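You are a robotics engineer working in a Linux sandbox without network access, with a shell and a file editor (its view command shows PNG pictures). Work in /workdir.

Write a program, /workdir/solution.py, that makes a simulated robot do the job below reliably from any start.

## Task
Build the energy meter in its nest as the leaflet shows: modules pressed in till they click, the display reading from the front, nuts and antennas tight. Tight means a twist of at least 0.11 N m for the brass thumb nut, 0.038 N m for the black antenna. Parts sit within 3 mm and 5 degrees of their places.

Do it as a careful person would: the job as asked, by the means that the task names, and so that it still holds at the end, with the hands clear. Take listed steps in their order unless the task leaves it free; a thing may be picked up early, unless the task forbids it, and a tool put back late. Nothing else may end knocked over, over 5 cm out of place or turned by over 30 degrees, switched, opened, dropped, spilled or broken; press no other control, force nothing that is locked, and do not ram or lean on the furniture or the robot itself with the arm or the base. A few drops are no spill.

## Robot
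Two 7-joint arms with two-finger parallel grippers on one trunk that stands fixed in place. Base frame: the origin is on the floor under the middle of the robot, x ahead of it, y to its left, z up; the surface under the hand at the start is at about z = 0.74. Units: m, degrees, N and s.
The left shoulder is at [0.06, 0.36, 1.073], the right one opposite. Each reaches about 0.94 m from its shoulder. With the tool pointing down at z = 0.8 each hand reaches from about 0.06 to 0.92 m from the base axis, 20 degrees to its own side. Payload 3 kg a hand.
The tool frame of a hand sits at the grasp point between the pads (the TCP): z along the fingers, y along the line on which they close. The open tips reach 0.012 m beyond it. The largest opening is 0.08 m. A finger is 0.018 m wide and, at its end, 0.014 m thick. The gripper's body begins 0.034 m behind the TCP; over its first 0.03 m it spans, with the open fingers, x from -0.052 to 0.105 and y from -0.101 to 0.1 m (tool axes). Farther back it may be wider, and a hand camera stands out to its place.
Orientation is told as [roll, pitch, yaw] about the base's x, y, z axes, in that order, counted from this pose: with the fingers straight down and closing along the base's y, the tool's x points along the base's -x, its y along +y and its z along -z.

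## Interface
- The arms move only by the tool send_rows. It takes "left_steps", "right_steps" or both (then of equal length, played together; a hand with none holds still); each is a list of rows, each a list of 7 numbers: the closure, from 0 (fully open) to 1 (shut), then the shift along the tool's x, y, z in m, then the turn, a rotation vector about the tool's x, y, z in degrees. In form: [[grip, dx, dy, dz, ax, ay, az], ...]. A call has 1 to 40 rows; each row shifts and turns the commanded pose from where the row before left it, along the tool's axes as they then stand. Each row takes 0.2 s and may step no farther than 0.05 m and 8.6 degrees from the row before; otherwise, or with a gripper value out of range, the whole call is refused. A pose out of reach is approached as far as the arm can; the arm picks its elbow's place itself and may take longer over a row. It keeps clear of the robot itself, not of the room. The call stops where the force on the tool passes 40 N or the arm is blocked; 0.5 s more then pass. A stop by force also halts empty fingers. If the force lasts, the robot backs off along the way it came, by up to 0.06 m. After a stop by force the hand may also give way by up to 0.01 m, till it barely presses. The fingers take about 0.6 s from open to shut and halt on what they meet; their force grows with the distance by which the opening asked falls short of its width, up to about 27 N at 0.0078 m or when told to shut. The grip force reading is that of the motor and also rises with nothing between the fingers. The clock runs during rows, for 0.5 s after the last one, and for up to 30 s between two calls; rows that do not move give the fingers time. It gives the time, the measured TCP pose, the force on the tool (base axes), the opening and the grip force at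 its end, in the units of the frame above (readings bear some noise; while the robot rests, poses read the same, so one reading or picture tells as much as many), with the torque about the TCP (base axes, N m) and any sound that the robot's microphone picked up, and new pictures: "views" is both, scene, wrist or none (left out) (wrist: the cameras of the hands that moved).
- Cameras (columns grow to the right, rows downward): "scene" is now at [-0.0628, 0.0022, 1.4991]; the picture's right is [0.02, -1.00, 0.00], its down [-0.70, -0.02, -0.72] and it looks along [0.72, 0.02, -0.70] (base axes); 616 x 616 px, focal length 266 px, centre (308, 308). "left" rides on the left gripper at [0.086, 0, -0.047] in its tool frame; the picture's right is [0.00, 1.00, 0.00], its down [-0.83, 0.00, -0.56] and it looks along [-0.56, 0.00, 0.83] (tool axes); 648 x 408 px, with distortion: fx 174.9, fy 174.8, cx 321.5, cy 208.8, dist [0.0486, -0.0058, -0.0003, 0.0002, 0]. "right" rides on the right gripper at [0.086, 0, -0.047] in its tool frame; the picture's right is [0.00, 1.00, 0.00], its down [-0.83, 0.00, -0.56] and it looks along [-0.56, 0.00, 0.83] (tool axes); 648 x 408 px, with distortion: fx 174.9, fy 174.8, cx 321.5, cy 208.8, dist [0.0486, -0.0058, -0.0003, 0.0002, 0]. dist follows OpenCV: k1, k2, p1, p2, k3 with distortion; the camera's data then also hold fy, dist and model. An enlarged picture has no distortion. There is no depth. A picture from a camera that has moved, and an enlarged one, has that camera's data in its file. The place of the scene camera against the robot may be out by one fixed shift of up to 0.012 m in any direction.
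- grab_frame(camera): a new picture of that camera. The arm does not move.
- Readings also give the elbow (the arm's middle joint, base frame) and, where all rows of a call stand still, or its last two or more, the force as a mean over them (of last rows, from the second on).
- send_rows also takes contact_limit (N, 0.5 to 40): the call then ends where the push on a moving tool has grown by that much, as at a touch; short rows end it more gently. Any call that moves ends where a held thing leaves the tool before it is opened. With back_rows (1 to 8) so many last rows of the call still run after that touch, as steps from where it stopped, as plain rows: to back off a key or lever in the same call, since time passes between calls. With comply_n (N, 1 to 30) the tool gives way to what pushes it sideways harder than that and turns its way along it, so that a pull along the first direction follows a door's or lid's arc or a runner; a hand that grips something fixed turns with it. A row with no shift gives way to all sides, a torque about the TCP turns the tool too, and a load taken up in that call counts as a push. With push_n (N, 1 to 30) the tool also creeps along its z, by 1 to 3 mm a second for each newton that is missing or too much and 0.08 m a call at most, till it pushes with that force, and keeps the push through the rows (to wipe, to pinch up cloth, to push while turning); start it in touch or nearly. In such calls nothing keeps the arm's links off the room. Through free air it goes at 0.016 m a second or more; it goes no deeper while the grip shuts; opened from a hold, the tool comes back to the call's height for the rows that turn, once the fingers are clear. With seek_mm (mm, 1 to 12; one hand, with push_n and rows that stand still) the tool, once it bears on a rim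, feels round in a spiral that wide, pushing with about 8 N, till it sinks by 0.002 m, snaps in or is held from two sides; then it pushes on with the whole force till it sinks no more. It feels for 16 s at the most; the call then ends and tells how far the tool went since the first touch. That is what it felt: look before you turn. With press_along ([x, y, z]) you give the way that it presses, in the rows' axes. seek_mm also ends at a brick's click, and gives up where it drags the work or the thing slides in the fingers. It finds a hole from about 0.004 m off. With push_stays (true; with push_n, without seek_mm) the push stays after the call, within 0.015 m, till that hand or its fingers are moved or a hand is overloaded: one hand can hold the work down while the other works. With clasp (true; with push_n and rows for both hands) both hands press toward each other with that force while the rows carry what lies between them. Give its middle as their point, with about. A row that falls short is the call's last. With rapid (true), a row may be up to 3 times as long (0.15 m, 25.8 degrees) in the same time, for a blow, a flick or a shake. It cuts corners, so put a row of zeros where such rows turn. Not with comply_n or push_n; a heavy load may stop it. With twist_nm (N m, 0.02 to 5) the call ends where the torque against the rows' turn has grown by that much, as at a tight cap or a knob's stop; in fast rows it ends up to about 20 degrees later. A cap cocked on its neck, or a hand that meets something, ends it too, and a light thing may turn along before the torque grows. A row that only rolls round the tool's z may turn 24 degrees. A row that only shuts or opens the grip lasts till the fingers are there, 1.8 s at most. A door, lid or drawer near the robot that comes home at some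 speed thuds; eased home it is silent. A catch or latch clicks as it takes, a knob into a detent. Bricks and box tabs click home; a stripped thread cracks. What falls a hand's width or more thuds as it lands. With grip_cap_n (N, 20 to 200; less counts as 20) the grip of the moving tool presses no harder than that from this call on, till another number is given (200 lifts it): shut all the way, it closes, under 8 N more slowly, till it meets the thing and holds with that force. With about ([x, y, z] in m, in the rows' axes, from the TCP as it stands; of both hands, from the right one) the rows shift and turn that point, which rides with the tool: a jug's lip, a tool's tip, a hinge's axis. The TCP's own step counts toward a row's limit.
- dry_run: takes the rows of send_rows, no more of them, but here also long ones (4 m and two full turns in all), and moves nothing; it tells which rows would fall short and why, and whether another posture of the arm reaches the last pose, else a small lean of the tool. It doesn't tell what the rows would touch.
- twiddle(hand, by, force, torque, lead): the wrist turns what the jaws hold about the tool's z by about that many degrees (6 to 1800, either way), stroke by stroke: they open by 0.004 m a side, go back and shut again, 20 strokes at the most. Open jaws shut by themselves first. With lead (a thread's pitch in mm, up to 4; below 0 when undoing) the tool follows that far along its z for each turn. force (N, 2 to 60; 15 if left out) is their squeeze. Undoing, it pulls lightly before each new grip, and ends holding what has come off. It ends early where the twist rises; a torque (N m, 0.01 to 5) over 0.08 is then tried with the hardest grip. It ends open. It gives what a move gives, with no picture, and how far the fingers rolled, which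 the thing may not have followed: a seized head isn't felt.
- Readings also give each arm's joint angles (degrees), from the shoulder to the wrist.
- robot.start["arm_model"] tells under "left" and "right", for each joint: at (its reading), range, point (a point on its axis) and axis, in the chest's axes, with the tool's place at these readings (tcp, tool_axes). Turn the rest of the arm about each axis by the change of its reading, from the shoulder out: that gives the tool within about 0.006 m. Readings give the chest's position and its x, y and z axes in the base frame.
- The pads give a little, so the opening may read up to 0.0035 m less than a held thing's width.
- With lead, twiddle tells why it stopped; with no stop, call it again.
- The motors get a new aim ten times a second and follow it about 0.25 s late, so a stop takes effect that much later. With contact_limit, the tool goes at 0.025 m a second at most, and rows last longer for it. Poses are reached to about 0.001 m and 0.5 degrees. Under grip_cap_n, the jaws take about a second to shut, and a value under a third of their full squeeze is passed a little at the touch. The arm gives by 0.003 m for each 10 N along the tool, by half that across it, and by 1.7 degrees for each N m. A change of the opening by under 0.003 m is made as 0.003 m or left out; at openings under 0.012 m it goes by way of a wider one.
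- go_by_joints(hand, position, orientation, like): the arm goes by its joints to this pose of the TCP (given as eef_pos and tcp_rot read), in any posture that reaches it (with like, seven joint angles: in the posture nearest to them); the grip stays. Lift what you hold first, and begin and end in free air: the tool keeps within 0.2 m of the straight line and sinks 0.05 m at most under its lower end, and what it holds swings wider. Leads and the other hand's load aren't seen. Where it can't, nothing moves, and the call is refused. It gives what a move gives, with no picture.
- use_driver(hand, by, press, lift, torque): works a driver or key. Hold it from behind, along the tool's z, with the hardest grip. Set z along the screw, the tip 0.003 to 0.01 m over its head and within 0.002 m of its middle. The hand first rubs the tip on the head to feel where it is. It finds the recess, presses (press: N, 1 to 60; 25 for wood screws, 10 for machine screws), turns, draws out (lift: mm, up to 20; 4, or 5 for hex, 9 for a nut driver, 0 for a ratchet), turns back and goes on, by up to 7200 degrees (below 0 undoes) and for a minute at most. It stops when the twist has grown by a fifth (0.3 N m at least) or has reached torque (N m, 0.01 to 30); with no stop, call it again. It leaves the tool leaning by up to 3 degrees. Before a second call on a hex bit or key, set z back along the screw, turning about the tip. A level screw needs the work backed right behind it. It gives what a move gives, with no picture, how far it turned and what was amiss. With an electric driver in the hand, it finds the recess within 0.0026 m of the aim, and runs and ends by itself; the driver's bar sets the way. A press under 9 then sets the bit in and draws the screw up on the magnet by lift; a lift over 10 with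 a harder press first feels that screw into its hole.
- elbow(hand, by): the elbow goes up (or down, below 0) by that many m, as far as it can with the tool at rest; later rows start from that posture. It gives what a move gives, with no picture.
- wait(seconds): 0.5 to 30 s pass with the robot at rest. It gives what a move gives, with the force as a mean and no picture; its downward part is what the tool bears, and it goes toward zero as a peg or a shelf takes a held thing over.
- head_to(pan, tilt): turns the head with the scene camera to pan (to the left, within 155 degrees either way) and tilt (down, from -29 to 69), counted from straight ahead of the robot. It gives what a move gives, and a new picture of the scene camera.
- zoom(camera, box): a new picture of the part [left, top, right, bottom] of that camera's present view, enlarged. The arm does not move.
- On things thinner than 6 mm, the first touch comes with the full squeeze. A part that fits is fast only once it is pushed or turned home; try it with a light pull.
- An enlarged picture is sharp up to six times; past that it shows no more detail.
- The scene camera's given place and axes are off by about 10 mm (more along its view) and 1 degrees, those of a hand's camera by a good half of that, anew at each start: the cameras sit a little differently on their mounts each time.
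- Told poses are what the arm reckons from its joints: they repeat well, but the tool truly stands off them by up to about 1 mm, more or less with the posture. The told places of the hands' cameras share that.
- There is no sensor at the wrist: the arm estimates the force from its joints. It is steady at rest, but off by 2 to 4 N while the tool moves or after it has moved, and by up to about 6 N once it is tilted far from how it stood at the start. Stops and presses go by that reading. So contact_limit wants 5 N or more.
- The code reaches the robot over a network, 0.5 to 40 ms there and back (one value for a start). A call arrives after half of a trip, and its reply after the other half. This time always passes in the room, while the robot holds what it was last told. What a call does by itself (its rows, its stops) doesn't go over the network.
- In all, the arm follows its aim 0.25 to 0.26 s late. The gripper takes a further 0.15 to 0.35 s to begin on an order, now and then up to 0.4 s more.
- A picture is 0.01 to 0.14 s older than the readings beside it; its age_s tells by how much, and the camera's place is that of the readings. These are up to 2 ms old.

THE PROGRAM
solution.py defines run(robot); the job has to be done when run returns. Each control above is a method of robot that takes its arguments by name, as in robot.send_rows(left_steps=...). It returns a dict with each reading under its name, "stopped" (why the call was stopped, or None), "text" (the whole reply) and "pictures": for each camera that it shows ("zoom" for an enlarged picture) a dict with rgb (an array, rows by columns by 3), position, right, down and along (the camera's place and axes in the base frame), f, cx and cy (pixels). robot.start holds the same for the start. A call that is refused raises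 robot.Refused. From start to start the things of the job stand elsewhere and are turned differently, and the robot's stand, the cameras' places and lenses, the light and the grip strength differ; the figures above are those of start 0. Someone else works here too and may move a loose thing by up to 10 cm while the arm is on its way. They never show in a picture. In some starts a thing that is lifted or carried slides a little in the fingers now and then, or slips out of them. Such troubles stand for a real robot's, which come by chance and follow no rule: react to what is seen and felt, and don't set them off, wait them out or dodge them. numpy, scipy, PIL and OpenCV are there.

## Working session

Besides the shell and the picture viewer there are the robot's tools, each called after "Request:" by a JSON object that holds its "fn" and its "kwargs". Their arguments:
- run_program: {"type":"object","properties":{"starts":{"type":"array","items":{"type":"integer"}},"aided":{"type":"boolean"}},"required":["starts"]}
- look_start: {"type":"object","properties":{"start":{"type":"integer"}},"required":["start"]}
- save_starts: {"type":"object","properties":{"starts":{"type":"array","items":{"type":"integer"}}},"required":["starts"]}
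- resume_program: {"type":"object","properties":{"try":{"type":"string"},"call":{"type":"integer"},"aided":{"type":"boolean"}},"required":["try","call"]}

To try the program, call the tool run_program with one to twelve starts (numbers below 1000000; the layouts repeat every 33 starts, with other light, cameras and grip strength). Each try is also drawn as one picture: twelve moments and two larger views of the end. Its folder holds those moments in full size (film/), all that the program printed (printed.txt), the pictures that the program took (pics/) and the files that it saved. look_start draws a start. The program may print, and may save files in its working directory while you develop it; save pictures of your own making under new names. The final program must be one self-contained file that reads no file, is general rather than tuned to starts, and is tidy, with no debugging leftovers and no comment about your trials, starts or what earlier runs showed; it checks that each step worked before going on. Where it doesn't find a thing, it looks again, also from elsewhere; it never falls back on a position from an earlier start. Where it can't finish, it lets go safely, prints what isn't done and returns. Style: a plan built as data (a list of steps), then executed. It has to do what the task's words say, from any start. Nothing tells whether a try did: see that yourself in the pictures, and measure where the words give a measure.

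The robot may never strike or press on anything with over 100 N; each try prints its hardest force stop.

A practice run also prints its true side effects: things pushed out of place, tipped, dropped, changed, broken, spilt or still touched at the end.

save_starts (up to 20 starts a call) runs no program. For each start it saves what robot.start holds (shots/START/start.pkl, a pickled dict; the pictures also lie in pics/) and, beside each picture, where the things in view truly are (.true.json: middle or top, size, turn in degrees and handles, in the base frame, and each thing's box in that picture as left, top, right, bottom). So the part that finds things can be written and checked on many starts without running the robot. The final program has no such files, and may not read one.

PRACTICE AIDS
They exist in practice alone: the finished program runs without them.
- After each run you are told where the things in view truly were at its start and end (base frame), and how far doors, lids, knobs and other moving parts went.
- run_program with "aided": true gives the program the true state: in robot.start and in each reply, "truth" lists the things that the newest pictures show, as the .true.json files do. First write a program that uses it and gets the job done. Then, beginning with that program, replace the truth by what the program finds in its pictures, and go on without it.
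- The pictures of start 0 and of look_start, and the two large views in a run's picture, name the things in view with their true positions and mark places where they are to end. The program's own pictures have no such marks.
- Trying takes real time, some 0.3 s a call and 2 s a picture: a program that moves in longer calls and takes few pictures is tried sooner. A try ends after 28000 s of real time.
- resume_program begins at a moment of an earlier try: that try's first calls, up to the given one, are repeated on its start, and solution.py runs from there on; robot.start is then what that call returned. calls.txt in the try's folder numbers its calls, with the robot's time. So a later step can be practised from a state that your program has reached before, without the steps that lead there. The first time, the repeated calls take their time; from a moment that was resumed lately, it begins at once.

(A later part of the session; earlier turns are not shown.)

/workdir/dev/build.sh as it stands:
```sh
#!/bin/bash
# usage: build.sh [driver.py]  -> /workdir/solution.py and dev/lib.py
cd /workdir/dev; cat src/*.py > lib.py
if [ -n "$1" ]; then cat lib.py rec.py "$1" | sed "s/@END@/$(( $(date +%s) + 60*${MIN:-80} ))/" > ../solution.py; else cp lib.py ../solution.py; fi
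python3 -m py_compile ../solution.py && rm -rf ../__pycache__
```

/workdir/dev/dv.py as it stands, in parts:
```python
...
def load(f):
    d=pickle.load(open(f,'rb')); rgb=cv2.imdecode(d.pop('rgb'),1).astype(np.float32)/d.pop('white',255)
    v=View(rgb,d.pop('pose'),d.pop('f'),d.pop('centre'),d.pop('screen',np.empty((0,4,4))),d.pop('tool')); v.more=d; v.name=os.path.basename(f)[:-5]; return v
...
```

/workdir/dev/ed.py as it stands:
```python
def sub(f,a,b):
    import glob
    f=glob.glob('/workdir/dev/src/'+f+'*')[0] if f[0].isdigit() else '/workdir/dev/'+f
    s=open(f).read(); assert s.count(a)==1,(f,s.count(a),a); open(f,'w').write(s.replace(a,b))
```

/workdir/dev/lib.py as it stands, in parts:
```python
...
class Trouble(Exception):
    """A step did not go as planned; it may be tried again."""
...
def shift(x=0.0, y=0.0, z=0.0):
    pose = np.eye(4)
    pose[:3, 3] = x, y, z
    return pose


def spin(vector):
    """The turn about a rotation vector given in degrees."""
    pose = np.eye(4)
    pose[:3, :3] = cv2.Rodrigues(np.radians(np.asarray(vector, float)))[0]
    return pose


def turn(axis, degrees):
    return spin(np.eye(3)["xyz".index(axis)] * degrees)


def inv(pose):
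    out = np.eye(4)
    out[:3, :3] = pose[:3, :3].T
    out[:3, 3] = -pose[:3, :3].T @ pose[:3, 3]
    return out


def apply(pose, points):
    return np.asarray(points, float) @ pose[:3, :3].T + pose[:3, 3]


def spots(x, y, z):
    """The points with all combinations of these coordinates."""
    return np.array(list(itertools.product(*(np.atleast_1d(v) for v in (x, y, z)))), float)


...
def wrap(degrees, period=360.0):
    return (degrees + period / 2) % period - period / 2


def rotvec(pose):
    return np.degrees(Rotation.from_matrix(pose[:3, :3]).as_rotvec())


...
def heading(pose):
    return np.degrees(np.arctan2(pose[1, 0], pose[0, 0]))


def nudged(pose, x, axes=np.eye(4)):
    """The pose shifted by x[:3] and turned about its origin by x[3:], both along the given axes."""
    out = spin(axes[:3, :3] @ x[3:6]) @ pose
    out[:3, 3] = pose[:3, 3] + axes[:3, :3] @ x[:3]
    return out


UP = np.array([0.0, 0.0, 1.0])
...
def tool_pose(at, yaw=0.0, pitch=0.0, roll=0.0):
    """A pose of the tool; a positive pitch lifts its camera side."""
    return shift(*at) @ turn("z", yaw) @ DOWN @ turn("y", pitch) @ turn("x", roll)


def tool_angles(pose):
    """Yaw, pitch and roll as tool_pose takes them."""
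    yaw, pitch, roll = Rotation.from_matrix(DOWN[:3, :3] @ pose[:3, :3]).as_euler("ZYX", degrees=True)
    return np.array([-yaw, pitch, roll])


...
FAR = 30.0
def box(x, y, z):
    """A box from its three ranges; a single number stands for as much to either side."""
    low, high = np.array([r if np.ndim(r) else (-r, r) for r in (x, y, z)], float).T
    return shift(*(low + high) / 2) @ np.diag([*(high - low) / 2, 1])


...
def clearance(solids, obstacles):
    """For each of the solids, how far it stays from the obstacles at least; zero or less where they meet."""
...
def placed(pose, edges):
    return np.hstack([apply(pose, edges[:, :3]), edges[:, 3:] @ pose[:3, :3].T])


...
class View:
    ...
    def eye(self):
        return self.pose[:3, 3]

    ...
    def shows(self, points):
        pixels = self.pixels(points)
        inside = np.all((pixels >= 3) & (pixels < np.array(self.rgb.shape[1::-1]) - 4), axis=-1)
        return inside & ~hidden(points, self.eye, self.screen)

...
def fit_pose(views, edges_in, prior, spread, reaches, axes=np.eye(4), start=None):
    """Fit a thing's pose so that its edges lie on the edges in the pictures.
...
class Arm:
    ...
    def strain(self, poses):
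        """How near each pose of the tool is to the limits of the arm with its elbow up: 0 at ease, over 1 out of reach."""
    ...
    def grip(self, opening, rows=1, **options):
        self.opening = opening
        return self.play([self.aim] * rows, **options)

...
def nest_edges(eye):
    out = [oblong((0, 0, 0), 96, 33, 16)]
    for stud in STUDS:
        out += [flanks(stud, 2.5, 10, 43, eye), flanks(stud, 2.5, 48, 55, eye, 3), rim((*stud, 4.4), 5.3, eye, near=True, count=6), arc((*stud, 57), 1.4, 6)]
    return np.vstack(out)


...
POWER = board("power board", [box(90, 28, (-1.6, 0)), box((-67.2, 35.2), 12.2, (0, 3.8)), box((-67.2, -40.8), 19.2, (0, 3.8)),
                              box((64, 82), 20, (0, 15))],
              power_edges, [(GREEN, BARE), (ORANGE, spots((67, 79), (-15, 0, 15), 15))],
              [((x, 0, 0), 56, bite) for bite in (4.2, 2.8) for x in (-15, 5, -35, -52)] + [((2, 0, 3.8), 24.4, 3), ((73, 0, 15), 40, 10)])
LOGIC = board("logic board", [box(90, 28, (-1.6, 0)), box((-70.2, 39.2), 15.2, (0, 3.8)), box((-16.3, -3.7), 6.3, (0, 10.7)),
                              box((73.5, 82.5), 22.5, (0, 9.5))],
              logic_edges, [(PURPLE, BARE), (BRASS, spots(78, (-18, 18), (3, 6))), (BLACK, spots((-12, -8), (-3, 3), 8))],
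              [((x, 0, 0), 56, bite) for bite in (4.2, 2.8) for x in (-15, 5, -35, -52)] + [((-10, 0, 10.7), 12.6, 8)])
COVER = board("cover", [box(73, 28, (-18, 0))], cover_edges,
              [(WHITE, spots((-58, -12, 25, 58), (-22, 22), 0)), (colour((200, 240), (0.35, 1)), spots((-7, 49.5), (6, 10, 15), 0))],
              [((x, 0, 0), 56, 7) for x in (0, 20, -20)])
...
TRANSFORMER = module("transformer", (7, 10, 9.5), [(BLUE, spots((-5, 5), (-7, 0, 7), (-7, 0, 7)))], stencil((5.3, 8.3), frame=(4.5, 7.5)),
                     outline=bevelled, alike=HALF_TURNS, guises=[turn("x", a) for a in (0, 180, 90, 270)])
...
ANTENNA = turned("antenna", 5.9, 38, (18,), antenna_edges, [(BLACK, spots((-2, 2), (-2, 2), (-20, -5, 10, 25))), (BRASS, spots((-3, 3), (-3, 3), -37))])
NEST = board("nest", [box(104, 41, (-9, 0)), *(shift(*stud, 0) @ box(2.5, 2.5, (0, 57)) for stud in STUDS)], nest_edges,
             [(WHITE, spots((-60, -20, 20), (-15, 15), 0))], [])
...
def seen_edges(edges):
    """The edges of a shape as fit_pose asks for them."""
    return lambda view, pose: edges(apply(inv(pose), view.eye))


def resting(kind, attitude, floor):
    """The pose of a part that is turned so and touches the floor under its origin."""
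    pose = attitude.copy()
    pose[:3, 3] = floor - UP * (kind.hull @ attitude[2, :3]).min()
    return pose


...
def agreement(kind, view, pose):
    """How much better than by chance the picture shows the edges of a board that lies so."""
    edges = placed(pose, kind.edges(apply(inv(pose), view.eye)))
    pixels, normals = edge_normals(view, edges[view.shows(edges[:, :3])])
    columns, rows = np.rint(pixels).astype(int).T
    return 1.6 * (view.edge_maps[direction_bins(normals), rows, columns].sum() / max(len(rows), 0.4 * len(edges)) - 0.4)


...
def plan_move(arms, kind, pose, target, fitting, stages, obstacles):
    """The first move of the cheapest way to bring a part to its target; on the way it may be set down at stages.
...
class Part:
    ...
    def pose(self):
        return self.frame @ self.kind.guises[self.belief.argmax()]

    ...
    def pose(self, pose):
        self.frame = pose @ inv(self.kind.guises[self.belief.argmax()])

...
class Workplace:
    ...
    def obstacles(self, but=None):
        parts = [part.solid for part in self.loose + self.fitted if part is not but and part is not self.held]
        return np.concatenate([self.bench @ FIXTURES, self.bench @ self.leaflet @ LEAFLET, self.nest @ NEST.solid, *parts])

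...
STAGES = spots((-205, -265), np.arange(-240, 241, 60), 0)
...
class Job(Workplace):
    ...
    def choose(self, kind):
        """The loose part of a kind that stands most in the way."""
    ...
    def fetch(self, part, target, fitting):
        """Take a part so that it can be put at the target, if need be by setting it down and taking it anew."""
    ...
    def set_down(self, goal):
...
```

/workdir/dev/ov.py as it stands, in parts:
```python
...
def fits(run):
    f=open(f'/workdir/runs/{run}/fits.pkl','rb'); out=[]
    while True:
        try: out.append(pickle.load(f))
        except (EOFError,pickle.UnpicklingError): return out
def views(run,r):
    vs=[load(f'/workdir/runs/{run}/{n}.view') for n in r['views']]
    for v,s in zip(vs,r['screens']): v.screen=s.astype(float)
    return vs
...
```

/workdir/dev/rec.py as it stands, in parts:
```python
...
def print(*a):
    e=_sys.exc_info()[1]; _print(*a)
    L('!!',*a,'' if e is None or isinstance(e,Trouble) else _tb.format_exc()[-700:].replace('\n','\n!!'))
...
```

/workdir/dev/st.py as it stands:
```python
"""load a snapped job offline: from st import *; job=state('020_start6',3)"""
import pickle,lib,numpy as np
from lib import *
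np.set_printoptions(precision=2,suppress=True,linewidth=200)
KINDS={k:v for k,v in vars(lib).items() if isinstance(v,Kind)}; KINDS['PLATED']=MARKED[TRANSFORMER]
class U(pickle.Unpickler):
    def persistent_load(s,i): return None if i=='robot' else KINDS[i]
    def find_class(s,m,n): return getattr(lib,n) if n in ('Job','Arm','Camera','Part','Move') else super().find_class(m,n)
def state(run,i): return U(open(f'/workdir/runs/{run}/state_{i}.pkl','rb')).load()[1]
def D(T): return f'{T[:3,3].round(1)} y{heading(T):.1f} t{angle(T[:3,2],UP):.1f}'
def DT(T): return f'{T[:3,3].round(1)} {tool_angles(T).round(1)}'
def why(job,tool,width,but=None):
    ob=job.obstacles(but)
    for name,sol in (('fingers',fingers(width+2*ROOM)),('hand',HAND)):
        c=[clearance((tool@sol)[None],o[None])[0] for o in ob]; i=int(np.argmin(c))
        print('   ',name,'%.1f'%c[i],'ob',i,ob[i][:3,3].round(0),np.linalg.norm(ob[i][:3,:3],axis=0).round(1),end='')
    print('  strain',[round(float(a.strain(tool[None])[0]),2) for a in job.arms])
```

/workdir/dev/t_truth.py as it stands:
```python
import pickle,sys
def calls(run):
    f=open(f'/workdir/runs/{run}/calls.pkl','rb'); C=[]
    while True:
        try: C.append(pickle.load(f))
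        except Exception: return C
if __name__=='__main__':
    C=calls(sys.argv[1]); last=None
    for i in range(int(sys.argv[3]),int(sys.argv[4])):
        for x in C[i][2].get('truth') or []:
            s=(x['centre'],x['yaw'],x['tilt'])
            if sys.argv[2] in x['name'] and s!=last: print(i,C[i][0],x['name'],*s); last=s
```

View /tmp/m.png

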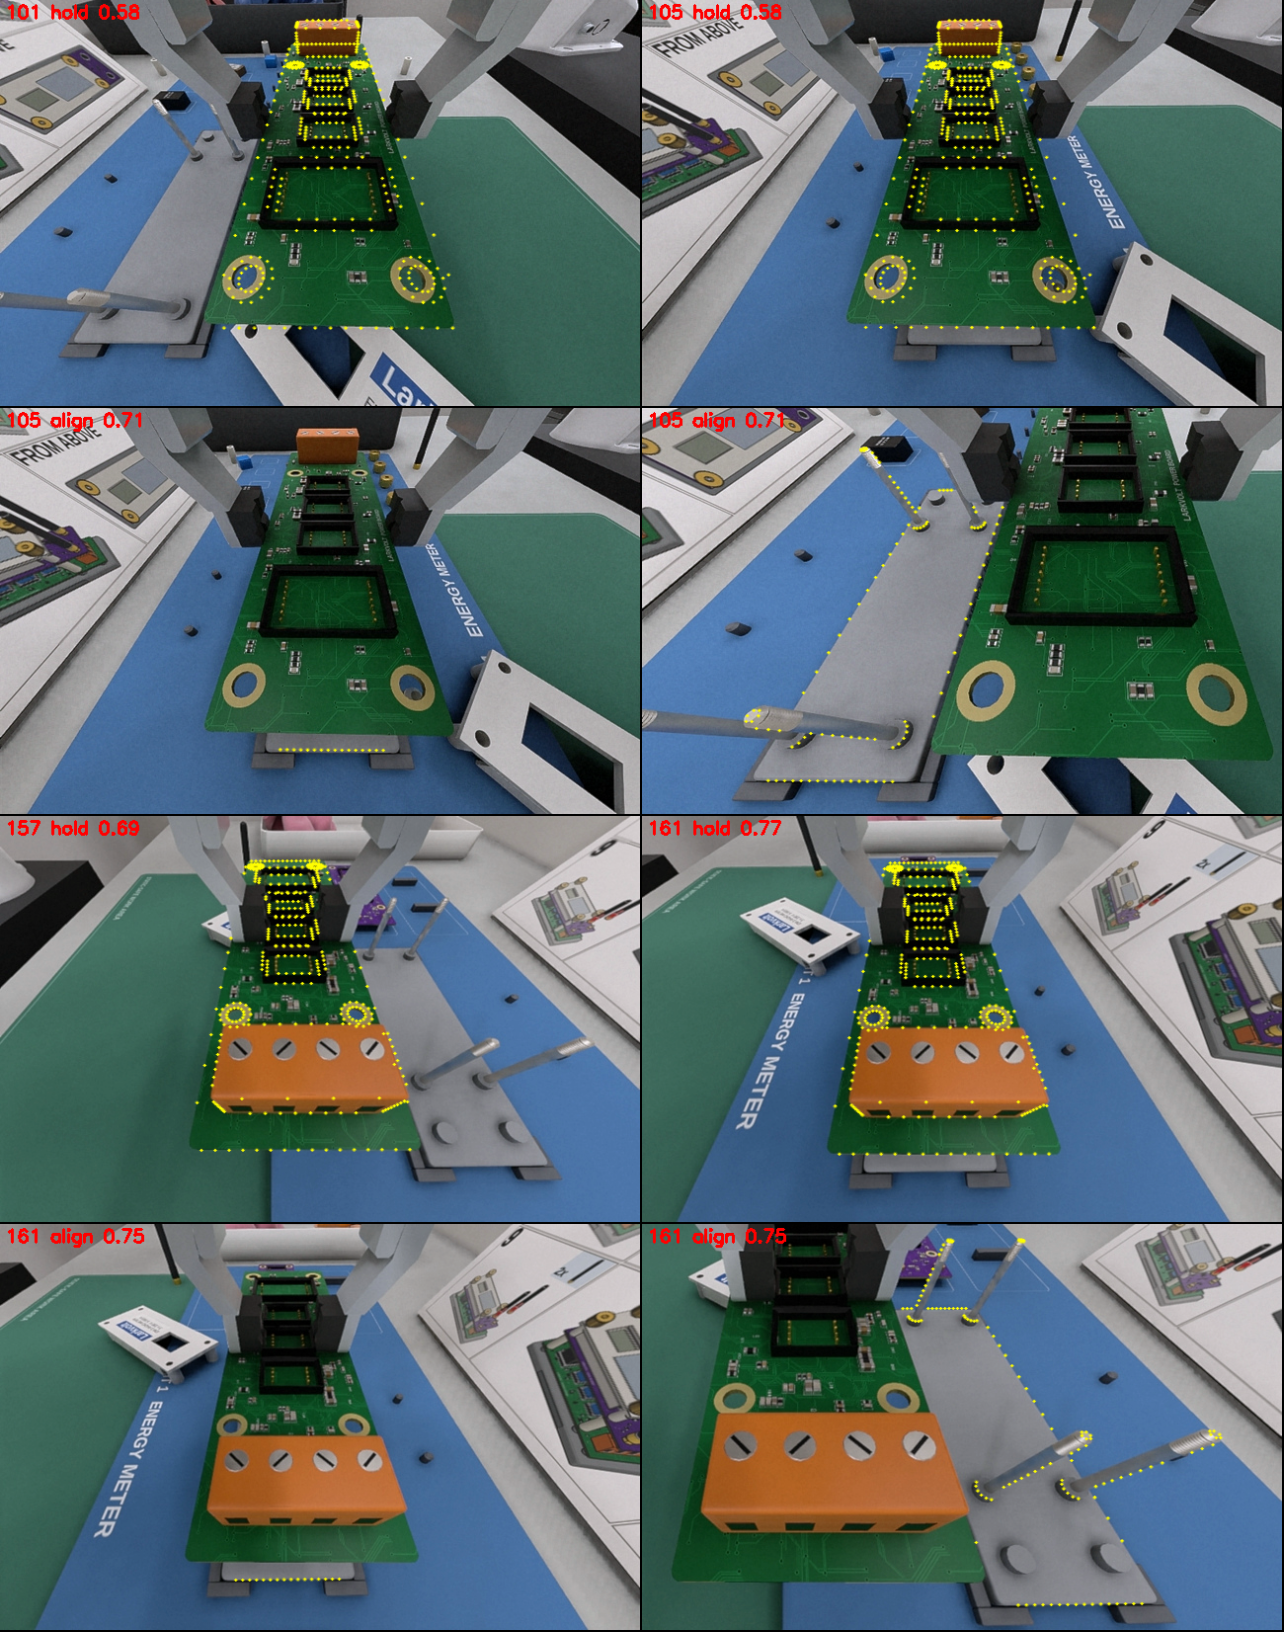

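```bash
cd /workdir/dev; cat > t_cal2.py <<'E'
from ov import *
from scipy.optimize import least_squares
run=sys.argv[1]
allv=sorted(glob.glob(f'/workdir/runs/{run}/*.view'))
from t_truth import calls
C=calls(run)
obs={'left':[],'right':[]}
nest=None
for r in fits(run):
    if r['kind']=='NEST' and r['tag'] in('align',):
        for v in views(run,r):
            cam=[C[n][1].get('camera') for n in range(r['n'],0,-1) if C[n][0]=='zoom'][0]
            f=fit_pose([v],seen_edges(nest_edges),r['pose'],[5,5,5,3,3,3],(1.5,1,0.7,0.5,0.4,0.4))
            e=placed(f.pose,nest_edges(apply(inv(f.pose),v.eye)))
            if v.shows(e[:,:3]).sum()>45 and f.share>0.75: obs[cam].append((v.name,v.tool,f.pose))
for cam,o in obs.items():
    if len(o)<2: continue
    def res(x,show=False):
        N=shift(*x[3:6])@turn('z',x[6]); out=[x[:3]/0.5]
        for name,tool,p in o:
            q=tool@spin(x[:3])@inv(tool)@p; d=np.r_[q[:3,3]-N[:3,3],rotvec(q@inv(N))]; out.append(d/[.4,.4,.4,.15,.15,.1])
            if show: print('  ',name,tool[:3,3].round(0),tool_angles(tool).round(0),d)
        return np.concatenate(out)
    x0=np.r_[0,0,0,np.mean([p[:3,3] for _,_,p in o],0),np.mean([heading(p) for _,_,p in o])]
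    print(cam,'before',x0); res(x0,True); x=least_squares(res,x0).x; print('after',x); res(x,True)
E
./p t_cal2.py 021_start3; cat > t_hold.py <<'E'
from ov import *
for run in sys.argv[1:]:
  for r in fits(run):
    if r['tag']=='hold' and r['kind'] in('POWER','LOGIC','COVER'):
        v=views(run,r)[0]; k=getattr(lib,r['kind']); p=r['prior']
        fs=[fit_pose([v],seen_edges(k.edges),p,[2,2,2,2,4,2],(2,1.5,1,0.6,0.4),v.tool,nudged(r['pose'],np.array([0,y,0,0,0,a]),v.tool)) for y in(-1,0,1) for a in(-1,0,1)]
        f=max(fs,key=lambda f:agreement(k,v,f.pose))
        print(run,r['n'],r['kind'],'old %.2f ag %.2f'%(r['share'],agreement(k,v,r['pose'])),'new %.2f ag %.2f'%(f.share,agreement(k,v,f.pose)),(f.pose-p)[:3,3]@v.tool[:3,:3],rotvec(f.pose@inv(p))@v.tool[:3,:3],'in tool',(inv(v.tool)@f.pose)[:3,3],'%.2f'%wrap(heading(inv(v.tool)@f.pose),180))
E
./p t_hold.py 021_start3 018_start0 017_start0 2>&1 | tail -30
```

```text
left before [  0.     0.     0.   644.42  88.87 757.67 -90.4 ]
   v0105_20 [538. 103. 843.] [-90.  -0.  -0.] [ 0.2  -0.2  -0.04 -0.03  0.38 -0.03]
   v0118_23 [536. 104. 844.] [-91.   0.   0.] [ 0.3   0.02  0.17 -0.04  0.34 -0.08]
   v0133_26 [536. 104. 844.] [-90.  -0.   0.] [ 0.51  0.45  0.35 -0.06  0.37 -0.01]
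   v0430 [666. 168. 843.] [-90.   0.  -0.] [-0.36  0.53 -0.43  0.38 -0.09  0.09]
   v0475 [625. 169. 847.] [-60.  -0.   0.] [-0.72  0.01  0.5  -0.2   0.01 -0.01]
   v0476 [625. 169. 847.] [-60.  -0.   0.] [-0.75  0.39  0.4   0.02 -0.01  0.1 ]
   v0530 [625.  39. 844.] [-90.   0.  -0.] [ 0.61 -0.65 -0.52 -0.5   0.09 -0.07]
   v0557_107 [535. 104. 843.] [-90.  -0.  -0.] [ 0.21 -0.54 -0.39  0.06  0.22 -0.  ]
after [ -0.15   0.04  -0.33 644.81  89.29 757.78 -90.07]
   v0105_20 [538. 103. 843.] [-90.  -0.  -0.] [ 0.11  0.05  0.12  0.01  0.24 -0.03]
   v0118_23 [536. 104. 844.] [-91.   0.   0.] [ 0.22  0.28  0.33  0.    0.2  -0.08]
   v0133_26 [536. 104. 844.] [-90.  -0.   0.] [ 0.42  0.71  0.51 -0.02  0.22 -0.01]
   v0430 [666. 168. 843.] [-90.   0.  -0.] [-0.07  0.04 -0.64  0.41 -0.23  0.09]
   v0475 [625. 169. 847.] [-60.  -0.   0.] [-0.47 -0.14  0.28 -0.09 -0.1  -0.01]
   v0476 [625. 169. 847.] [-60.  -0.   0.] [-0.51  0.24  0.18  0.13 -0.12  0.1 ]
   v0530 [625.  39. 844.] [-90.   0.  -0.] [ 0.17 -0.9  -0.55 -0.47 -0.07 -0.07]
   v0557_107 [535. 104. 843.] [-90.  -0.  -0.] [ 0.13 -0.28 -0.23  0.09  0.07 -0.  ]
021_start3 101 POWER old 0.58 ag 0.23 new 0.85 ag 0.52 [-0.43  0.79  0.05] [ 0.22 -0.31  0.99] in tool [-15.28  -0.07   8.51] 0.89
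021_start3 105 POWER old 0.58 ag 0.25 new 0.84 ag 0.54 [-0.39  0.8   0.34] [ 0.14 -0.17  0.89] in tool [-15.3   -0.1    8.57] 0.89
021_start3 114 POWER old 0.59 ag 0.25 new 0.84 ag 0.53 [-0.29  0.9   0.33] [0.27 0.15 0.71] in tool [-15.28  -0.02   8.64] 0.80
021_start3 118 POWER old 0.57 ag 0.25 new 0.84 ag 0.53 [-0.7   0.82  0.25] [ 0.13 -0.07  0.86] in tool [-15.31  -0.1    8.61] 0.84
021_start3 129 POWER old 0.40 ag -0.29 new 0.41 ag -0.29 [ 0.84 -0.4   0.33] [ 0.23  0.23 -0.59] in tool [-14.09  -1.33   8.66] -0.60
021_start3 133 POWER old 0.46 ag 0.23 new 0.87 ag 0.47 [-0.76  1.06  1.15] [0.01 6.84 0.25] in tool [-14.99   0.09   9.88] 0.22
021_start3 138 POWER old 0.77 ag 0.44 new 0.86 ag 0.45 [-0.03  0.73 -0.4 ] [0.14 0.53 0.23] in tool [-15.02   0.09   9.99] 0.22
021_start3 157 POWER old 0.69 ag 0.47 new 0.77 ag 0.50 [-0.54 -0.66 -0.06] [-0.02 -0.19  0.29] in tool [-2.41  0.03 12.48] 0.19
021_start3 161 POWER old 0.77 ag 0.51 new 0.79 ag 0.54 [-0.03 -0.41  0.11] [-0.05 -0.08  0.36] in tool [-2.36 -0.03 12.53] 0.26
021_start3 553 LOGIC old 0.87 ag 0.56 new 0.88 ag 0.58 [-0.19 -0.15 -0.09] [ 0.42  0.17 -0.16] in tool [-14.48   0.13   7.78] 0.06
021_start3 557 LOGIC old 0.88 ag 0.55 new 0.89 ag 0.56 [-0.02  0.02  0.01] [ 0.4  -0.01  0.02] in tool [-14.48   0.13   7.74] 0.07
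021_start3 629 COVER old 0.91 ag 0.78 new 0.94 ag 0.80 [ 0.15  0.13 -0.02] [0.18 0.16 0.1 ] in tool [0.5  0.02 4.63] 0.05
021_start3 633 COVER old 0.91 ag 0.77 new 0.91 ag 0.79 [-0.06  0.08  0.06] [ 0.32 -0.07  0.06] in tool [0.44 0.06 4.71] 0.08
018_start0 481 LOGIC old 0.00 ag 0.59 new 0.85 ag 0.60 [ 0.09 -0.07 -0.13] [ 0.38 -0.1  -0.2 ] in tool [-15.09  -0.1    8.7 ] -0.03
018_start0 561 COVER old 0.00 ag 0.80 new 0.89 ag 0.81 [-0.03 -0.13  0.02] [-0.06 -0.06 -0.11] in tool [ 0.07 -0.05  4.34] 0.03
```

```bash
cd /workdir/dev; ./p - <<'E'
from t_truth import calls
C=calls('021_start3')
for i in list(range(664,674))+list(range(756,776)):
    n,kw,r=C[i]
    if n=='zoom': continue
    h='left' if i<700 else 'right'
    t=[(x['centre'],x['yaw']) for x in r.get('truth') or [] if 'nut' in x['name'] and x['centre'][2]>0.8]
    print(i,n,r.get('fingers rolled'),r[h+'_eef_pos'],r[h+'_tcp_rot'],r[h+'_ft_torque'],r[h+'_joint angles'][6],t)
print([l for l in C[766][2]['text'].split('\n') if not l.startswith('truth')])
E
```

```text
664 send_rows None [0.6651, 0.1681, 0.8289] [0.2, 0.1, -90.6] [-0.2, -0.17, 0.01] -63.3 [([0.665, 0.17, 0.818], -113.0)]
665 wait None [0.6651, 0.1681, 0.8289] [0.2, 0.1, -90.6] [-0.19, -0.17, 0.02] -63.3 [([0.665, 0.17, 0.818], -113.0)]
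666 twiddle 900.0 [0.6654, 0.1682, 0.8289] [-0.8, 0.0, -90.4] [0.08, 0.16, 0.09] -62.7 [([0.665, 0.17, 0.816], 67.0)]
667 send_rows None [0.6641, 0.1682, 0.8269] [0.1, -0.1, -90.4] [0.01, -0.01, 0.18] -62.2 [([0.665, 0.17, 0.816], 67.0)]
668 twiddle 900.0 [0.6653, 0.1679, 0.828] [-0.5, -0.1, -90.6] [0.05, 0.48, 0.17] -62.6 [([0.665, 0.17, 0.814], -113.0)]
669 send_rows None [0.6651, 0.1679, 0.8248] [0.0, -0.1, -90.6] [0.05, 0.55, 0.21] -62.3 [([0.665, 0.17, 0.814], -113.0)]
670 twiddle 373.0 [0.6653, 0.1685, 0.8253] [-0.2, 0.1, -73.7] [0.01, 0.08, 0.14] -47.3 [([0.665, 0.17, 0.813], -141.0)]
671 send_rows None [0.6652, 0.1683, 0.824] [-0.2, 0.1, -73.7] [0.07, 0.12, 0.17] -47.2 [([0.665, 0.17, 0.813], -141.0)]
672 twiddle 2.0 [0.6654, 0.1679, 0.824] [-0.1, 0.1, -77.7] [0.05, 0.23, 0.07] -50.6 [([0.665, 0.17, 0.813], -145.0)]
673 send_rows None [0.6654, 0.1685, 0.8488] [-0.1, 0.1, -77.7] [0.14, 0.1, -0.09] -51.2 [([0.665, 0.17, 0.813], -145.0)]
756 send_rows None [0.6233, 0.0389, 0.8272] [-0.2, -0.2, 14.9] [-0.05, 0.12, 0.12] 20.8 [([0.666, 0.17, 0.813], -145.0), ([0.624, 0.17, 0.813], -114.0), ([0.666, 0.04, 0.813], -9.0)]
757 send_rows None [0.6221, 0.0393, 0.8263] [-0.2, -0.4, 13.1] [-0.28, -0.06, -0.04] 22.7 [([0.665, 0.17, 0.814], -145.0), ([0.623, 0.17, 0.814], -114.0), ([0.665, 0.04, 0.814], -9.0)]
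758 send_rows None [0.6217, 0.0394, 0.8264] [-0.2, -0.3, 14.2] [-0.24, -0.16, -0.08] 21.8 [([0.664, 0.17, 0.814], -145.0), ([0.622, 0.17, 0.814], -114.0), ([0.664, 0.04, 0.814], -9.0)]
759 wait None [0.6217, 0.0395, 0.8264] [-0.2, -0.3, 14.2] [-0.25, -0.14, -0.08] 21.8 [([0.664, 0.17, 0.814], -145.0), ([0.622, 0.17, 0.814], -114.0), ([0.664, 0.04, 0.814], -9.0)]
760 twiddle 900.0 [0.6232, 0.039, 0.8258] [-0.2, -0.5, 14.1] [-0.23, 0.02, 0.05] 24.2 [([0.665, 0.17, 0.813], -145.0), ([0.623, 0.17, 0.813], -114.0), ([0.665, 0.04, 0.813], -9.0)]
761 send_rows None [0.6213, 0.0402, 0.8247] [-0.1, 0.0, 14.1] [-0.2, -0.18, 0.1] 24.1 [([0.665, 0.17, 0.813], -145.0), ([0.623, 0.17, 0.813], -114.0), ([0.665, 0.04, 0.813], -9.0)]
762 twiddle 900.0 [0.6241, 0.0392, 0.8223] [0.0, -0.4, 13.6] [-0.25, 0.07, 0.09] 25.0 [([0.665, 0.17, 0.813], -145.0), ([0.623, 0.17, 0.813], -114.0), ([0.665, 0.04, 0.813], -9.0)]
763 send_rows None [0.6223, 0.0392, 0.8231] [0.2, 0.1, 13.6] [-0.18, 0.06, 0.01] 24.8 [([0.665, 0.17, 0.813], -145.0), ([0.623, 0.17, 0.813], -114.0), ([0.665, 0.04, 0.813], -9.0)]
764 twiddle 381.0 [0.6231, 0.0391, 0.8224] [0.3, -0.1, 35.4] [-0.24, 0.16, -0.02] 5.1 [([0.666, 0.17, 0.813], -145.0), ([0.624, 0.17, 0.813], -114.0), ([0.665, 0.04, 0.813], -9.0)]
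765 send_rows None [0.6222, 0.039, 0.8224] [0.3, -0.1, 35.4] [-0.2, 0.19, 0.0] 5.2 [([0.666, 0.17, 0.813], -145.0), ([0.624, 0.17, 0.813], -114.0), ([0.665, 0.04, 0.813], -9.0)]
766 twiddle 149.0 [0.624, 0.0389, 0.8227] [0.0, -0.6, 126.3] [-0.36, -0.01, 0.01] -76.9 [([0.665, 0.17, 0.813], -145.0), ([0.623, 0.17, 0.813], -114.0), ([0.665, 0.04, 0.813], -9.0)]
767 send_rows None [0.6219, 0.0388, 0.8226] [-0.1, 0.1, 126.3] [-0.17, 0.1, 0.07] -76.1 [([0.665, 0.17, 0.813], -145.0), ([0.623, 0.17, 0.813], -114.0), ([0.665, 0.04, 0.813], -9.0)]
768 twiddle 240.0 [0.6236, 0.0398, 0.8229] [-0.1, 0.3, 123.2] [-0.15, 0.0, 0.23] -73.3 [([0.666, 0.17, 0.813], -145.0), ([0.624, 0.17, 0.813], -114.0), ([0.666, 0.04, 0.813], -9.0)]
769 send_rows None [0.6213, 0.0389, 0.8231] [-0.1, 0.3, 123.2] [-0.22, -0.11, 0.2] -73.1 [([0.666, 0.17, 0.813], -145.0), ([0.624, 0.17, 0.813], -114.0), ([0.666, 0.04, 0.813], -9.0)]
770 twiddle 106.0 [0.6235, 0.0392, 0.8231] [0.0, 0.0, -19.3] [-0.24, -0.17, -0.05] 54.2 [([0.665, 0.17, 0.813], -145.0), ([0.623, 0.17, 0.813], -114.0), ([0.665, 0.04, 0.813], -9.0)]
771 send_rows None [0.6219, 0.04, 0.8233] [0.0, -0.1, -19.3] [-0.13, -0.18, 0.0] 54.3 [([0.665, 0.17, 0.813], -145.0), ([0.623, 0.17, 0.813], -114.0), ([0.665, 0.04, 0.813], -9.0)]
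772 twiddle 49.0 [0.6221, 0.0394, 0.8238] [0.0, -0.1, -14.2] [0.01, -0.11, 0.07] 49.8 [([0.665, 0.169, 0.813], -144.0), ([0.623, 0.169, 0.813], -114.0), ([0.665, 0.039, 0.813], -9.0)]
773 send_rows None [0.6224, 0.0395, 0.8485] [0.0, -0.2, -14.2] [-0.06, -0.12, -0.06] 49.8 [([0.665, 0.169, 0.813], -144.0), ([0.623, 0.169, 0.813], -114.0), ([0.665, 0.039, 0.813], -9.0)]
774 wait None [0.6223, 0.0395, 0.8483] [0.0, -0.1, -14.2] [-0.05, -0.12, -0.05] 49.8 [([0.665, 0.169, 0.813], -144.0), ([0.623, 0.169, 0.813], -114.0), ([0.665, 0.039, 0.813], -9.0)]
['clock: 2011.3', 'left_eef_pos: [0.3991, 0.4546, 1.0001]', 'left_tcp_rot: [-0.1, 0.1, 0.0]', 'left_contact_force: [0.3, 1.1, -0.2]', 'left_mean force: [0.09, 0.84, -0.16]', 'left_ft_torque: [-0.16, 0.1, 0.17]', 'left_finger_gap: 0.0264', 'left_grasp_force: 0.0', 'left_joint angles: [-12.4, -29.5, -3.3, 159.1, -2.0, 50.6, -14.0]', 'left_elbow: [-0.023, 0.3471, 1.389]', 'right_eef_pos: [0.624, 0.0389, 0.8227]', 'right_tcp_rot: [0.0, -0.6, 126.3]', 'right_contact_force: [-0.3, 0.4, -1.0]', 'right_mean force: [-0.15, 0.22, -0.95]', 'right_ft_torque: [-0.36, -0.01, 0.01]', 'right_finger_gap: 0.0272', 'right_grasp_force: 0.2', 'right_joint angles: [12.9, 47.0, 26.4, 91.8, -25.3, 47.3, -76.9]', 'right_elbow: [0.3259, -0.2609, 1.235]', 'chest position: [0.0001, -0.0001, 1.0729]', 'chest axes: [[1.0, 0.0, 0.0], [0.0, 1.0, 0.0], [0.0, 0.0, 1.0]]', 'head pan, tilt: [-0.7, 53.1]', 'fingers rolled: 149.0', 'strokes: 4', 'stopped: the twist at the wrist rose to the torque asked for']
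```

```bash
cd /workdir/dev; cat lay.py; ls ../shots ../shots/5 ../shots/5/pics; ./p - <<'E'
import json,glob,numpy as np,collections
D=collections.defaultdict(list)
for s in range(20):
    t=json.load(open(glob.glob(f'/workdir/shots/{s}/pics/*scene.true.json')[0]))
    t=t if isinstance(t,list) else t.get('things',t)
    if s==0: print([x['name'] for x in t]); print(t[0])
E
```

```text
import json,numpy as np,pickle
def layout(n):
    t=json.load(open(f'/workdir/shots/{n}/pics/000_scene.true.json'))
    t=t if isinstance(t,list) else t.get('things',t)
    return t
def nest_of(truth):
    nuts=[t['centre'] for t in truth if 'nut' in t['name'] and t['yaw']==-90]
    first=[t['centre'] for t in truth if 'nut' in t['name']]
    k=[i for i,c in enumerate(first) if c in nuts][0]
    return np.array([first[k][0]*1000+85,first[k][1]*1000+52*k+155,757]).round()
if __name__=='__main__':
  for n in range(20):
    t=layout(n)
    try: c=nest_of(t)
    except Exception as e: print(n,'?',len(t)); c=np.array([645,-10,757])
    s=f'{n} nest {c[0]:.0f},{c[1]:.0f}: '
    for a in t:
        p=np.array(a['centre'])*1000-[c[0],c[1],0]; nm=a['name'].split(); k={'spacer':'S','transformer':'T','nut':'N','cover':'C'}.get(nm[-1],nm[0][:3])
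        if a['yaw']==-90 and a['tilt']==0: continue
        s+=f"{k}({p[0]:.0f},{p[1]:.0f},{p[2]-740:.0f}"+(f" y{a['yaw']:.0f}" if k not in 'SN' or a['tilt'] else '')+(f" t{a['tilt']}" if a['tilt'] else '')+') '
    print(s)
../shots:
0
1
10
11
12
13
14
15
16
17
18
19
2
3
4
5
6
7
8
9

../shots/5:
pics
start.pkl

../shots/5/pics:
000_left.json
000_left.png
000_left.true.json
000_right.json
000_right.png
000_right.true.json
000_scene.json
000_scene.png
000_scene.true.json
['green power board', 'purple logic board', 'white meter cover', 'cream spacer', 'cream spacer', 'cream spacer', 'cream spacer', 'black supply module', 'blue transformer', 'blue transformer', 'blue transformer', 'display module', 'brown radio module', 'brass thumb nut', 'brass thumb nut', 'brass thumb nut']
{'name': 'green power board', 'centre': [0.735, 0.22, 0.765], 'size': [0.18, 0.056, 0.017], 'yaw': -90.0, 'tilt': 0, 'foot_top_z': [0.757, 0.774], 'box': [234, 294, 281, 305]}
```

```bash
cd /workdir/dev; ./p lay.py
```

```text
0 nest 645,-10: pur(-46,222,20 y33 t4) C(-140,10,13 y59 t3) S(-172,-201,12) S(190,-275,12) S(29,-342,20) S(69,-321,20) T(136,44,15 y16 t90) T(-100,-365,9 y-119 t180) T(-10,-276,15 y115 t90) dis(29,-166,14 y-54) 
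1 nest 645,140: gre(-146,35,14 y-142 t4) pur(-76,252,19 y-27 t5) C(-199,-139,9 y99) S(155,-36,12) S(29,-310,20) S(-197,-250,12) S(-8,-197,20) T(126,-73,15 y-98 t90) T(109,-306,15 y-105 t90) T(210,-288,7 y61 t90) dis(33,-173,14 y81) N(-98,-192,14) 
2 nest 695,-10: pur(-91,255,14 y-32) C(-151,52,13 y46 t3) S(-266,-248,12) S(21,-291,20) S(-41,-166,20) S(167,-281,12) T(-45,-298,15 y-56 t90) T(-73,-365,7 y-49 t90) T(-11,-343,15 y-96 t90) bro(52,-247,14 y115) 
3 nest 645,90: gre(91,281,25 y-93) C(-130,117,13 y139 t4) S(190,-291,12) S(-249,-285,12) S(172,-334,12) S(5,-348,20) T(-51,-223,15 y104 t90) T(-11,-304,15 y-177 t90) T(137,-286,15 y10 t90) bro(46,-269,14 y162) 
4 nest 645,90: gre(-41,169,22 y-2 t11) pur(-62,248,20 y1 t11) C(-175,66,13 y-172 t4) S(-19,-340,20) S(161,-188,12) S(193,-254,12) S(171,-303,12) bla(81,-174,16 y176) T(89,-323,15 y-107 t90) T(-33,-179,15 y61 t90) T(232,-253,7 y-9 t90) 
5 nest 645,40: C(-176,199,13 y38 t3) S(115,-84,20) S(92,-254,20) S(96,-211,20) S(5,-278,20) bla(103,-146,16 y9) T(152,-83,11 y0 t104) T(227,-269,7 y85 t90) T(155,-167,7 y172 t90) 
6 nest 695,40: gre(-122,266,16 y47) pur(90,241,23 y-115) C(-132,-17,13 y113 t3) S(-190,-163,12) S(-257,-312,12) S(151,-7,12) S(172,-303,12) T(102,-130,15 y166 t90) T(6,-231,15 y1 t90) T(132,-85,15 y17 t90) bro(48,-243,14 y-52) N(-65,-213,14) 
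7 nest 645,140: gre(45,251,25 y94 t7) pur(-113,285,14 y-54) C(-198,10,9 y107) S(168,-361,12) S(-228,-245,12) S(-229,-163,12) S(136,-344,20) T(-109,-357,13 y-90 t110) T(113,-126,15 y-105 t90) T(205,-254,7 y60 t90) N(-71,-210,14) 
8 nest 645,40: pur(-3,290,21 y93 t7) S(47,-317,20) S(-14,-368,12) S(134,-311,20) S(124,-362,6 y179 t90) T(-48,-288,15 y126 t90) T(-195,-317,7 y75 t90) T(161,-127,9 y-31 t180) N(-77,-137,14) 
9 nest 645,40: gre(69,246,25 y54) pur(-107,260,14 y-84) C(-140,24,13 y83 t4) S(258,-230,12) S(118,-362,6 y-1 t90) S(222,-326,12) S(119,-274,20) T(216,-209,7 y-154 t90) T(-150,-284,7 y-32 t90) T(33,-294,15 y114 t90) N(-102,-148,14) 
10 nest 645,40: C(-155,25,13 y-57 t3) S(21,-338,20) S(-110,-342,20) S(-42,-330,20) S(-66,-360,12) T(259,-300,7 y45 t90) T(155,5,10 y35 t90) T(160,-47,9 y-4) dis(21,-190,14 y35) 
11 nest 645,-10: gre(85,203,25 y82) pur(-168,32,6 y-87) C(-135,222,13 y-171 t4) S(132,-115,20) S(154,97,12) S(209,-253,12) S(116,-330,20) bla(107,-176,16 y104) T(-130,-162,11 y167 t95) T(113,-67,15 y-56 t90) T(38,-360,12 y-90 t106) 
12 nest 695,-10: pur(-154,270,11 y-111 t5) C(-133,116,13 y3 t4) S(-183,-323,12) S(98,-81,20) S(160,-137,12) S(87,-296,20) T(-7,-246,15 y-136 t90) T(243,-306,7 y-21 t90) T(135,-314,15 y7 t90) bro(47,-244,14 y16) 
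13 nest 695,-60: gre(44,250,25 y-154) pur(-135,238,12 y94 t10) C(-158,15,13 y152 t4) S(20,-333,20) S(-263,-251,12) S(110,-362,6 y0 t90) S(126,-311,20) T(105,-83,15 y-77 t90) T(243,-217,7 y43 t90) T(153,-254,10 y-14 t62) bro(25,-246,14 y85) 
14 nest 695,90: gre(41,281,23 y-128 t6) pur(-128,-16,13 y95 t11) C(-260,99,9 y147) S(-163,-208,12) S(16,-310,20) S(-54,-368,12) S(88,-234,20) T(157,-56,7 y-59 t90) T(118,-201,15 y153 t90) T(104,-122,15 y93 t90) dis(17,-170,14 y-2) bro(21,-251,14 y85) 
15 nest 695,-10: pur(-47,259,21 y19 t5) C(-197,60,9 y97) S(118,-334,20) S(125,-61,20) S(-205,-318,12) S(49,-362,12) T(38,-312,15 y28 t90) T(-201,-203,7 y150 t90) T(176,-269,7 y-28 t90) dis(18,-166,14 y75) 
16 nest 645,40: pur(-151,51,12 y0 t4) C(-218,218,9 y65) S(180,-272,12) S(72,-252,20) S(153,-112,6 y88 t90) S(129,-340,20) T(-7,-365,7 y-171 t90) T(-202,-169,7 y173 t90) T(53,-327,15 y-169 t90) dis(18,-173,14 y112) N(-103,-200,14) 
17 nest 645,40: C(-152,273,13 y1 t4) S(20,-322,20) S(154,-110,6 y-97 t90) S(-275,-243,12) S(-247,-184,12) T(247,-242,7 y-142 t90) T(-11,-171,15 y136 t90) T(129,-268,15 y175 t90) N(-73,-270,14) 
18 nest 695,90: gre(93,246,25 y-92) C(-137,193,13 y179 t4) S(110,70,20) S(200,-308,12) S(-5,-230,20) S(210,-245,12) T(156,-227,9 y-1) T(-28,-337,15 y-171 t90) T(-156,-182,7 y39 t90) N(-69,-271,14) 
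19 nest 645,-10: C(-103,255,17 y-104) S(115,-130,20) S(94,-240,20) S(219,-223,12) S(128,-213,20) T(-150,-180,7 y-148 t90) T(146,-296,13 y0 t78) T(-24,-369,7 y-168 t90) N(-71,-142,14) 
```

```bash
cd /workdir/dev; cat ed.py; cat smoke.py; cat > /tmp/e1.py <<'E'
from ed import sub
sub('15','''    """For each of the solids, how far it stays from the obstacles at least; zero or less where they meet."""
''','''    """For each of the solids, how far it stays from the obstacles at least; zero or less where they meet."""
    if len(solids) > 1000:
        return np.concatenate([clearance(some, obstacles) for some in np.array_split(solids, 2)])
''')
sub('15','''def hidden(''','''def free_room(places, obstacles):
    """How much room there is round each of some places on the table, up to five times FAR."""
    return sum(np.maximum(clearance(np.array([[shift(*place) @ box(half, half, (2, 40))] for place in places]), obstacles), 0)
               for half in FAR * np.arange(5) + 0.1)


def hidden(''')
sub('10','''from scipy.spatial''','''from scipy.optimize import least_squares
from scipy.spatial''')
# stages
sub('80','''STAGES = spots((-205, -265), np.arange(-240, 241, 60), 0)
ASIDE = spots((-160, -200), np.outer((-1, 1), np.arange(260, 461, 40)).ravel(), 0)
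''','''STAGES = spots((-205, -265, -325), np.arange(-240, 241, 60), 0)
ASIDE = spots(np.arange(-350, -159, 20), np.arange(-460, 461, 20), 0)
''')
sub('80','''    def stages(self, part, places=STAGES):
        """Which of these places are free, those that are near and have room round them first."""
        places, others = apply(self.bench, places), self.obstacles(part)[2:]
        room = [clearance(np.array([[shift(*place) @ box(half, half, (2, 40))] for place in places]), others)
                for half in (part.kind.radius + 25, 75, 105)]
        cost = np.linalg.norm(places - part.pose[:3, 3], axis=1) - 4 * (np.maximum(room[1], 0) + np.maximum(room[2], 0))
        return [places[i] for i in np.argsort(cost) if room[0][i] > 0]
''','''    def strain_over(self, places):
        """How hard it is for the better arm to take something that stands at each of the places."""
        return np.min([arm.strain(np.array([tool_pose(place + 30 * UP) for place in places])) for arm in self.arms], axis=0)

    def stages(self, part):
        """Free places on the front of the table, first those that are near, easy to reach and have room round them."""
        places = apply(self.bench, STAGES)
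        room = free_room(places, self.obstacles(part)[2:])
        cost = np.linalg.norm(places - part.pose[:3, 3], axis=1) - 4 * room + 1000 * np.maximum(self.strain_over(places) - 0.8, 0)
        free = (room > part.kind.radius + (5 if part.kind.flat else 25)) & (STAGES[:, 0] - part.kind.radius > TABLE_EDGE)
        return [places[i] for i in np.argsort(cost) if free[i]]
''')
sub('80','''        while np.linalg.norm((part := self.choose(step.kind)).pose[:3, 3] - self.nest[:3, 3]) < 190:
            place = min(self.stages(part, ASIDE), key=lambda place: max(
                min(arm.strain(tool_pose(place + 70 * UP)[None])[0] for arm in self.arms), 0.8, 1 - abs(place[1]) / 1200))
            self.fetch(part, resting(step.kind, np.eye(4), place), True)
            self.set_down(self.move.goal)
''','''        while np.linalg.norm((part := self.choose(step.kind)).pose[:3, 3] - self.nest[:3, 3]) < 150:
            self.fetch(part, resting(step.kind, np.eye(4), self.out_of_the_way(part)), True)
            self.set_down(self.move.goal)

    def out_of_the_way(self, part):
        """A free place that is within reach, and far from the stages and from parts of other kinds."""
        places = apply(self.bench, ASIDE)
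        others = np.concatenate([self.nest @ NEST.solid, *(other.solid for other in self.loose if other.kind is not part.kind)])
        cost = (900 * np.maximum(self.strain_over(places + 40 * UP) - 0.72, 0) - free_room(places, others) - 0.3 * np.abs(ASIDE[:, 1])
                + 40 * np.maximum(45 - free_room(places, self.obstacles(part)[2:]), 0))
        return places[cost.argmin()]
''')
sub('45','''OPEN_TABLE = np.array([box((-395, 340), 389, 999), box((-395, -148), 520, 999)])''','''TABLE_EDGE = -395
OPEN_TABLE = np.array([box((TABLE_EDGE, 340), 389, 999), box((TABLE_EDGE, -148), 520, 999)])''')
sub('60','''    move = min((plan_move(arms, proxy, frame, resting(proxy, np.eye(4), floor), False, [], obstacles) for floor in stages),
               key=lambda move: move.cost)
    if move.cost == np.inf or kind.flat:
        raise Trouble(f"no hand gets at the {kind.name}")
    return replace(move, grasp=inv(pose) @ frame @ move.grasp, goal=move.goal @ inv(frame) @ pose, last=False, rough=True)
''','''    for floor in [] if kind.flat else stages:
        move = plan_move(arms, proxy, frame, resting(proxy, np.eye(4), floor), False, [], obstacles)
        if move.cost < np.inf:
            return replace(move, grasp=inv(pose) @ frame @ move.grasp, goal=move.goal @ inv(frame) @ pose, last=False, rough=True)
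    raise Trouble(f"no hand gets at the {kind.name}")
''')
sub('80','stages[:2], obstacles)','stages, obstacles)')
# the fingers centre the part
sub('80','''        move.grasp = inv(part.pose) @ arm.pose
        arm.grip(0, rows=3)''','''        move.grasp = move.grasp @ shift(*apply(inv(tool), arm.pose[:3, 3]) * [1, 0, 1])
        arm.grip(0, rows=3)''')
E
./p /tmp/e1.py && ./build.sh && cat > t_aside.py <<'E'
from st import *
import glob,time
for run in ['021_start%d'%i for i in (1,2,3,4,6,7)]+['020_start0']:
    try: job=state(run,2)
    except Exception as e: print(run,e); continue
    for p in [p for p in job.loose if p.kind is ANTENNA]:
        t=time.time(); pl=job.out_of_the_way(p); 
        m=plan_move(job.arms,p.kind,p.pose,resting(p.kind,np.eye(4),pl),True,job.stages(p)[:6],job.obstacles(p))
        print(run,job.bench[:2,3].round(),apply(inv(job.bench),pl).round(),job.strain_over([pl+40*UP]),free_room([pl],job.obstacles(p)[2:]),m.arm.name,m.last,'%.1f'%m.cost,'%.1fs'%(time.time()-t))
        p.pose=resting(p.kind,np.eye(4),pl)
    print('   stages',[(p.kind.name[:4],len(job.stages(p))) for p in job.loose if p.kind in(POWER,LOGIC,COVER,TRANSFORMER)], [apply(inv(job.bench),s)[:2].round().tolist() for s in job.stages([p for p in job.loose if p.kind is TRANSFORMER][0])[:6]])
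E
./p t_aside.py
```

```text
def sub(f,a,b):
    import glob
    f=glob.glob('/workdir/dev/src/'+f+'*')[0] if f[0].isdigit() else '/workdir/dev/'+f
    s=open(f).read(); assert s.count(a)==1,(f,s.count(a),a); open(f,'w').write(s.replace(a,b))
# replays the recorded replies of a run against solution.py as far as the calls go alike (crash test only)
import pickle,runpy,os,sys,glob,numpy as np
os.makedirs('/tmp/smoke',exist_ok=True); os.chdir('/tmp/smoke')
st=pickle.load(open('/workdir/shots/0/start.pkl','rb'))
class R:
    start=st
    class Refused(Exception): pass
    def __getattr__(s,n):
        def f(**k): raise s.Refused('smoke '+n)
        return f
runpy.run_path('/workdir/solution.py')['run'](R())
print(open('log.txt').read()[-1500:] if os.path.exists('log.txt') else '')
021_start1 [645. 138.] [-210.  460.    0.] [0.71] [59.87] left True 1.4 0.5s
021_start1 [645. 138.] [-350. -320.    0.] [0.71] [132.59] left True 1.4 0.4s
   stages [('powe', 4), ('logi', 4), ('cove', 3), ('tran', 17), ('tran', 17), ('tran', 17)] [[-325.0, -60.0], [-325.0, 0.0], [-325.0, -180.0], [-325.0, 60.0], [-325.0, -240.0], [-325.0, -120.0]]
021_start2 [695. -10.] [-210. -460.    0.] [0.72] [62.59] right False 2.7 0.7s
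021_start2 [695. -10.] [-210.  460.    0.] [0.76] [59.74] right False 2.8 0.9s
   stages [('powe', 0), ('logi', 3), ('cove', 12), ('tran', 22), ('tran', 22), ('tran', 22)] [[-205.0, -120.0], [-325.0, -120.0], [-265.0, -120.0], [-205.0, -180.0], [-325.0, -60.0], [-325.0, 0.0]]
021_start3 [645.  89.] [-210.  460.    0.] [0.8] [59.79] left True 1.5 0.4s
021_start3 [645.  89.] [-350. -120.    0.] [0.66] [150.] left True 1.4 0.4s
   stages [('powe', 3), ('logi', 3), ('cove', 13), ('tran', 22), ('tran', 22), ('tran', 22)] [[-205.0, -120.0], [-205.0, -180.0], [-205.0, -60.0], [-265.0, -0.0], [-325.0, 60.0], [-325.0, 0.0]]
021_start4 [646.  90.] [-350. -260.    0.] [0.65] [150.] left True 1.4 0.4s
021_start4 [646.  90.] [-290. -240.    0.] [0.62] [53.99] left True 1.3 0.4s
   stages [('powe', 3), ('logi', 3), ('cove', 11), ('tran', 19), ('tran', 19), ('tran', 19)] [[-205.0, -120.0], [-265.0, -120.0], [-205.0, -240.0], [-205.0, -180.0], [-205.0, -60.0], [-325.0, -120.0]]
021_start6 [695.  40.] [-210.  460.    0.] [0.69] [59.87] left True 1.8 0.4s
021_start6 [695.  40.] [-210. -460.    0.] [0.77] [62.85] left False 2.7 0.5s
   stages [('powe', 4), ('logi', 0), ('cove', 7), ('tran', 21), ('tran', 21), ('tran', 21)] [[-325.0, 0.0], [-325.0, 60.0], [-325.0, -60.0], [-325.0, -120.0], [-325.0, -180.0], [-325.0, 120.0]]
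021_start7 [645. 140.] [-210.  460.    0.] [0.7] [59.9] left True 1.4 0.4s
021_start7 [645. 140.] [-350. -320.    0.] [0.7] [113.61] left True 1.4 0.4s
   stages [('powe', 0), ('logi', 2), ('cove', 10), ('tran', 15), ('tran', 15), ('tran', 15)] [[-325.0, -60.0], [-325.0, -180.0], [-325.0, -240.0], [-325.0, -0.0], [-325.0, -120.0], [-265.0, -60.0]]
020_start0 [645. -11.] [-350.  180.    0.] [0.64] [150.] right True 1.5 0.5s
020_start0 [645. -11.] [-350. -160.    0.] [0.64] [148.79] left True 1.7 0.4s
   stages [('powe', 0), ('logi', 1), ('cove', 6), ('tran', 20), ('tran', 20), ('tran', 20)] [[-265.0, -120.0], [-325.0, -60.0], [-325.0, 60.0], [-265.0, -180.0], [-205.0, -120.0], [-325.0, 0.0]]
```

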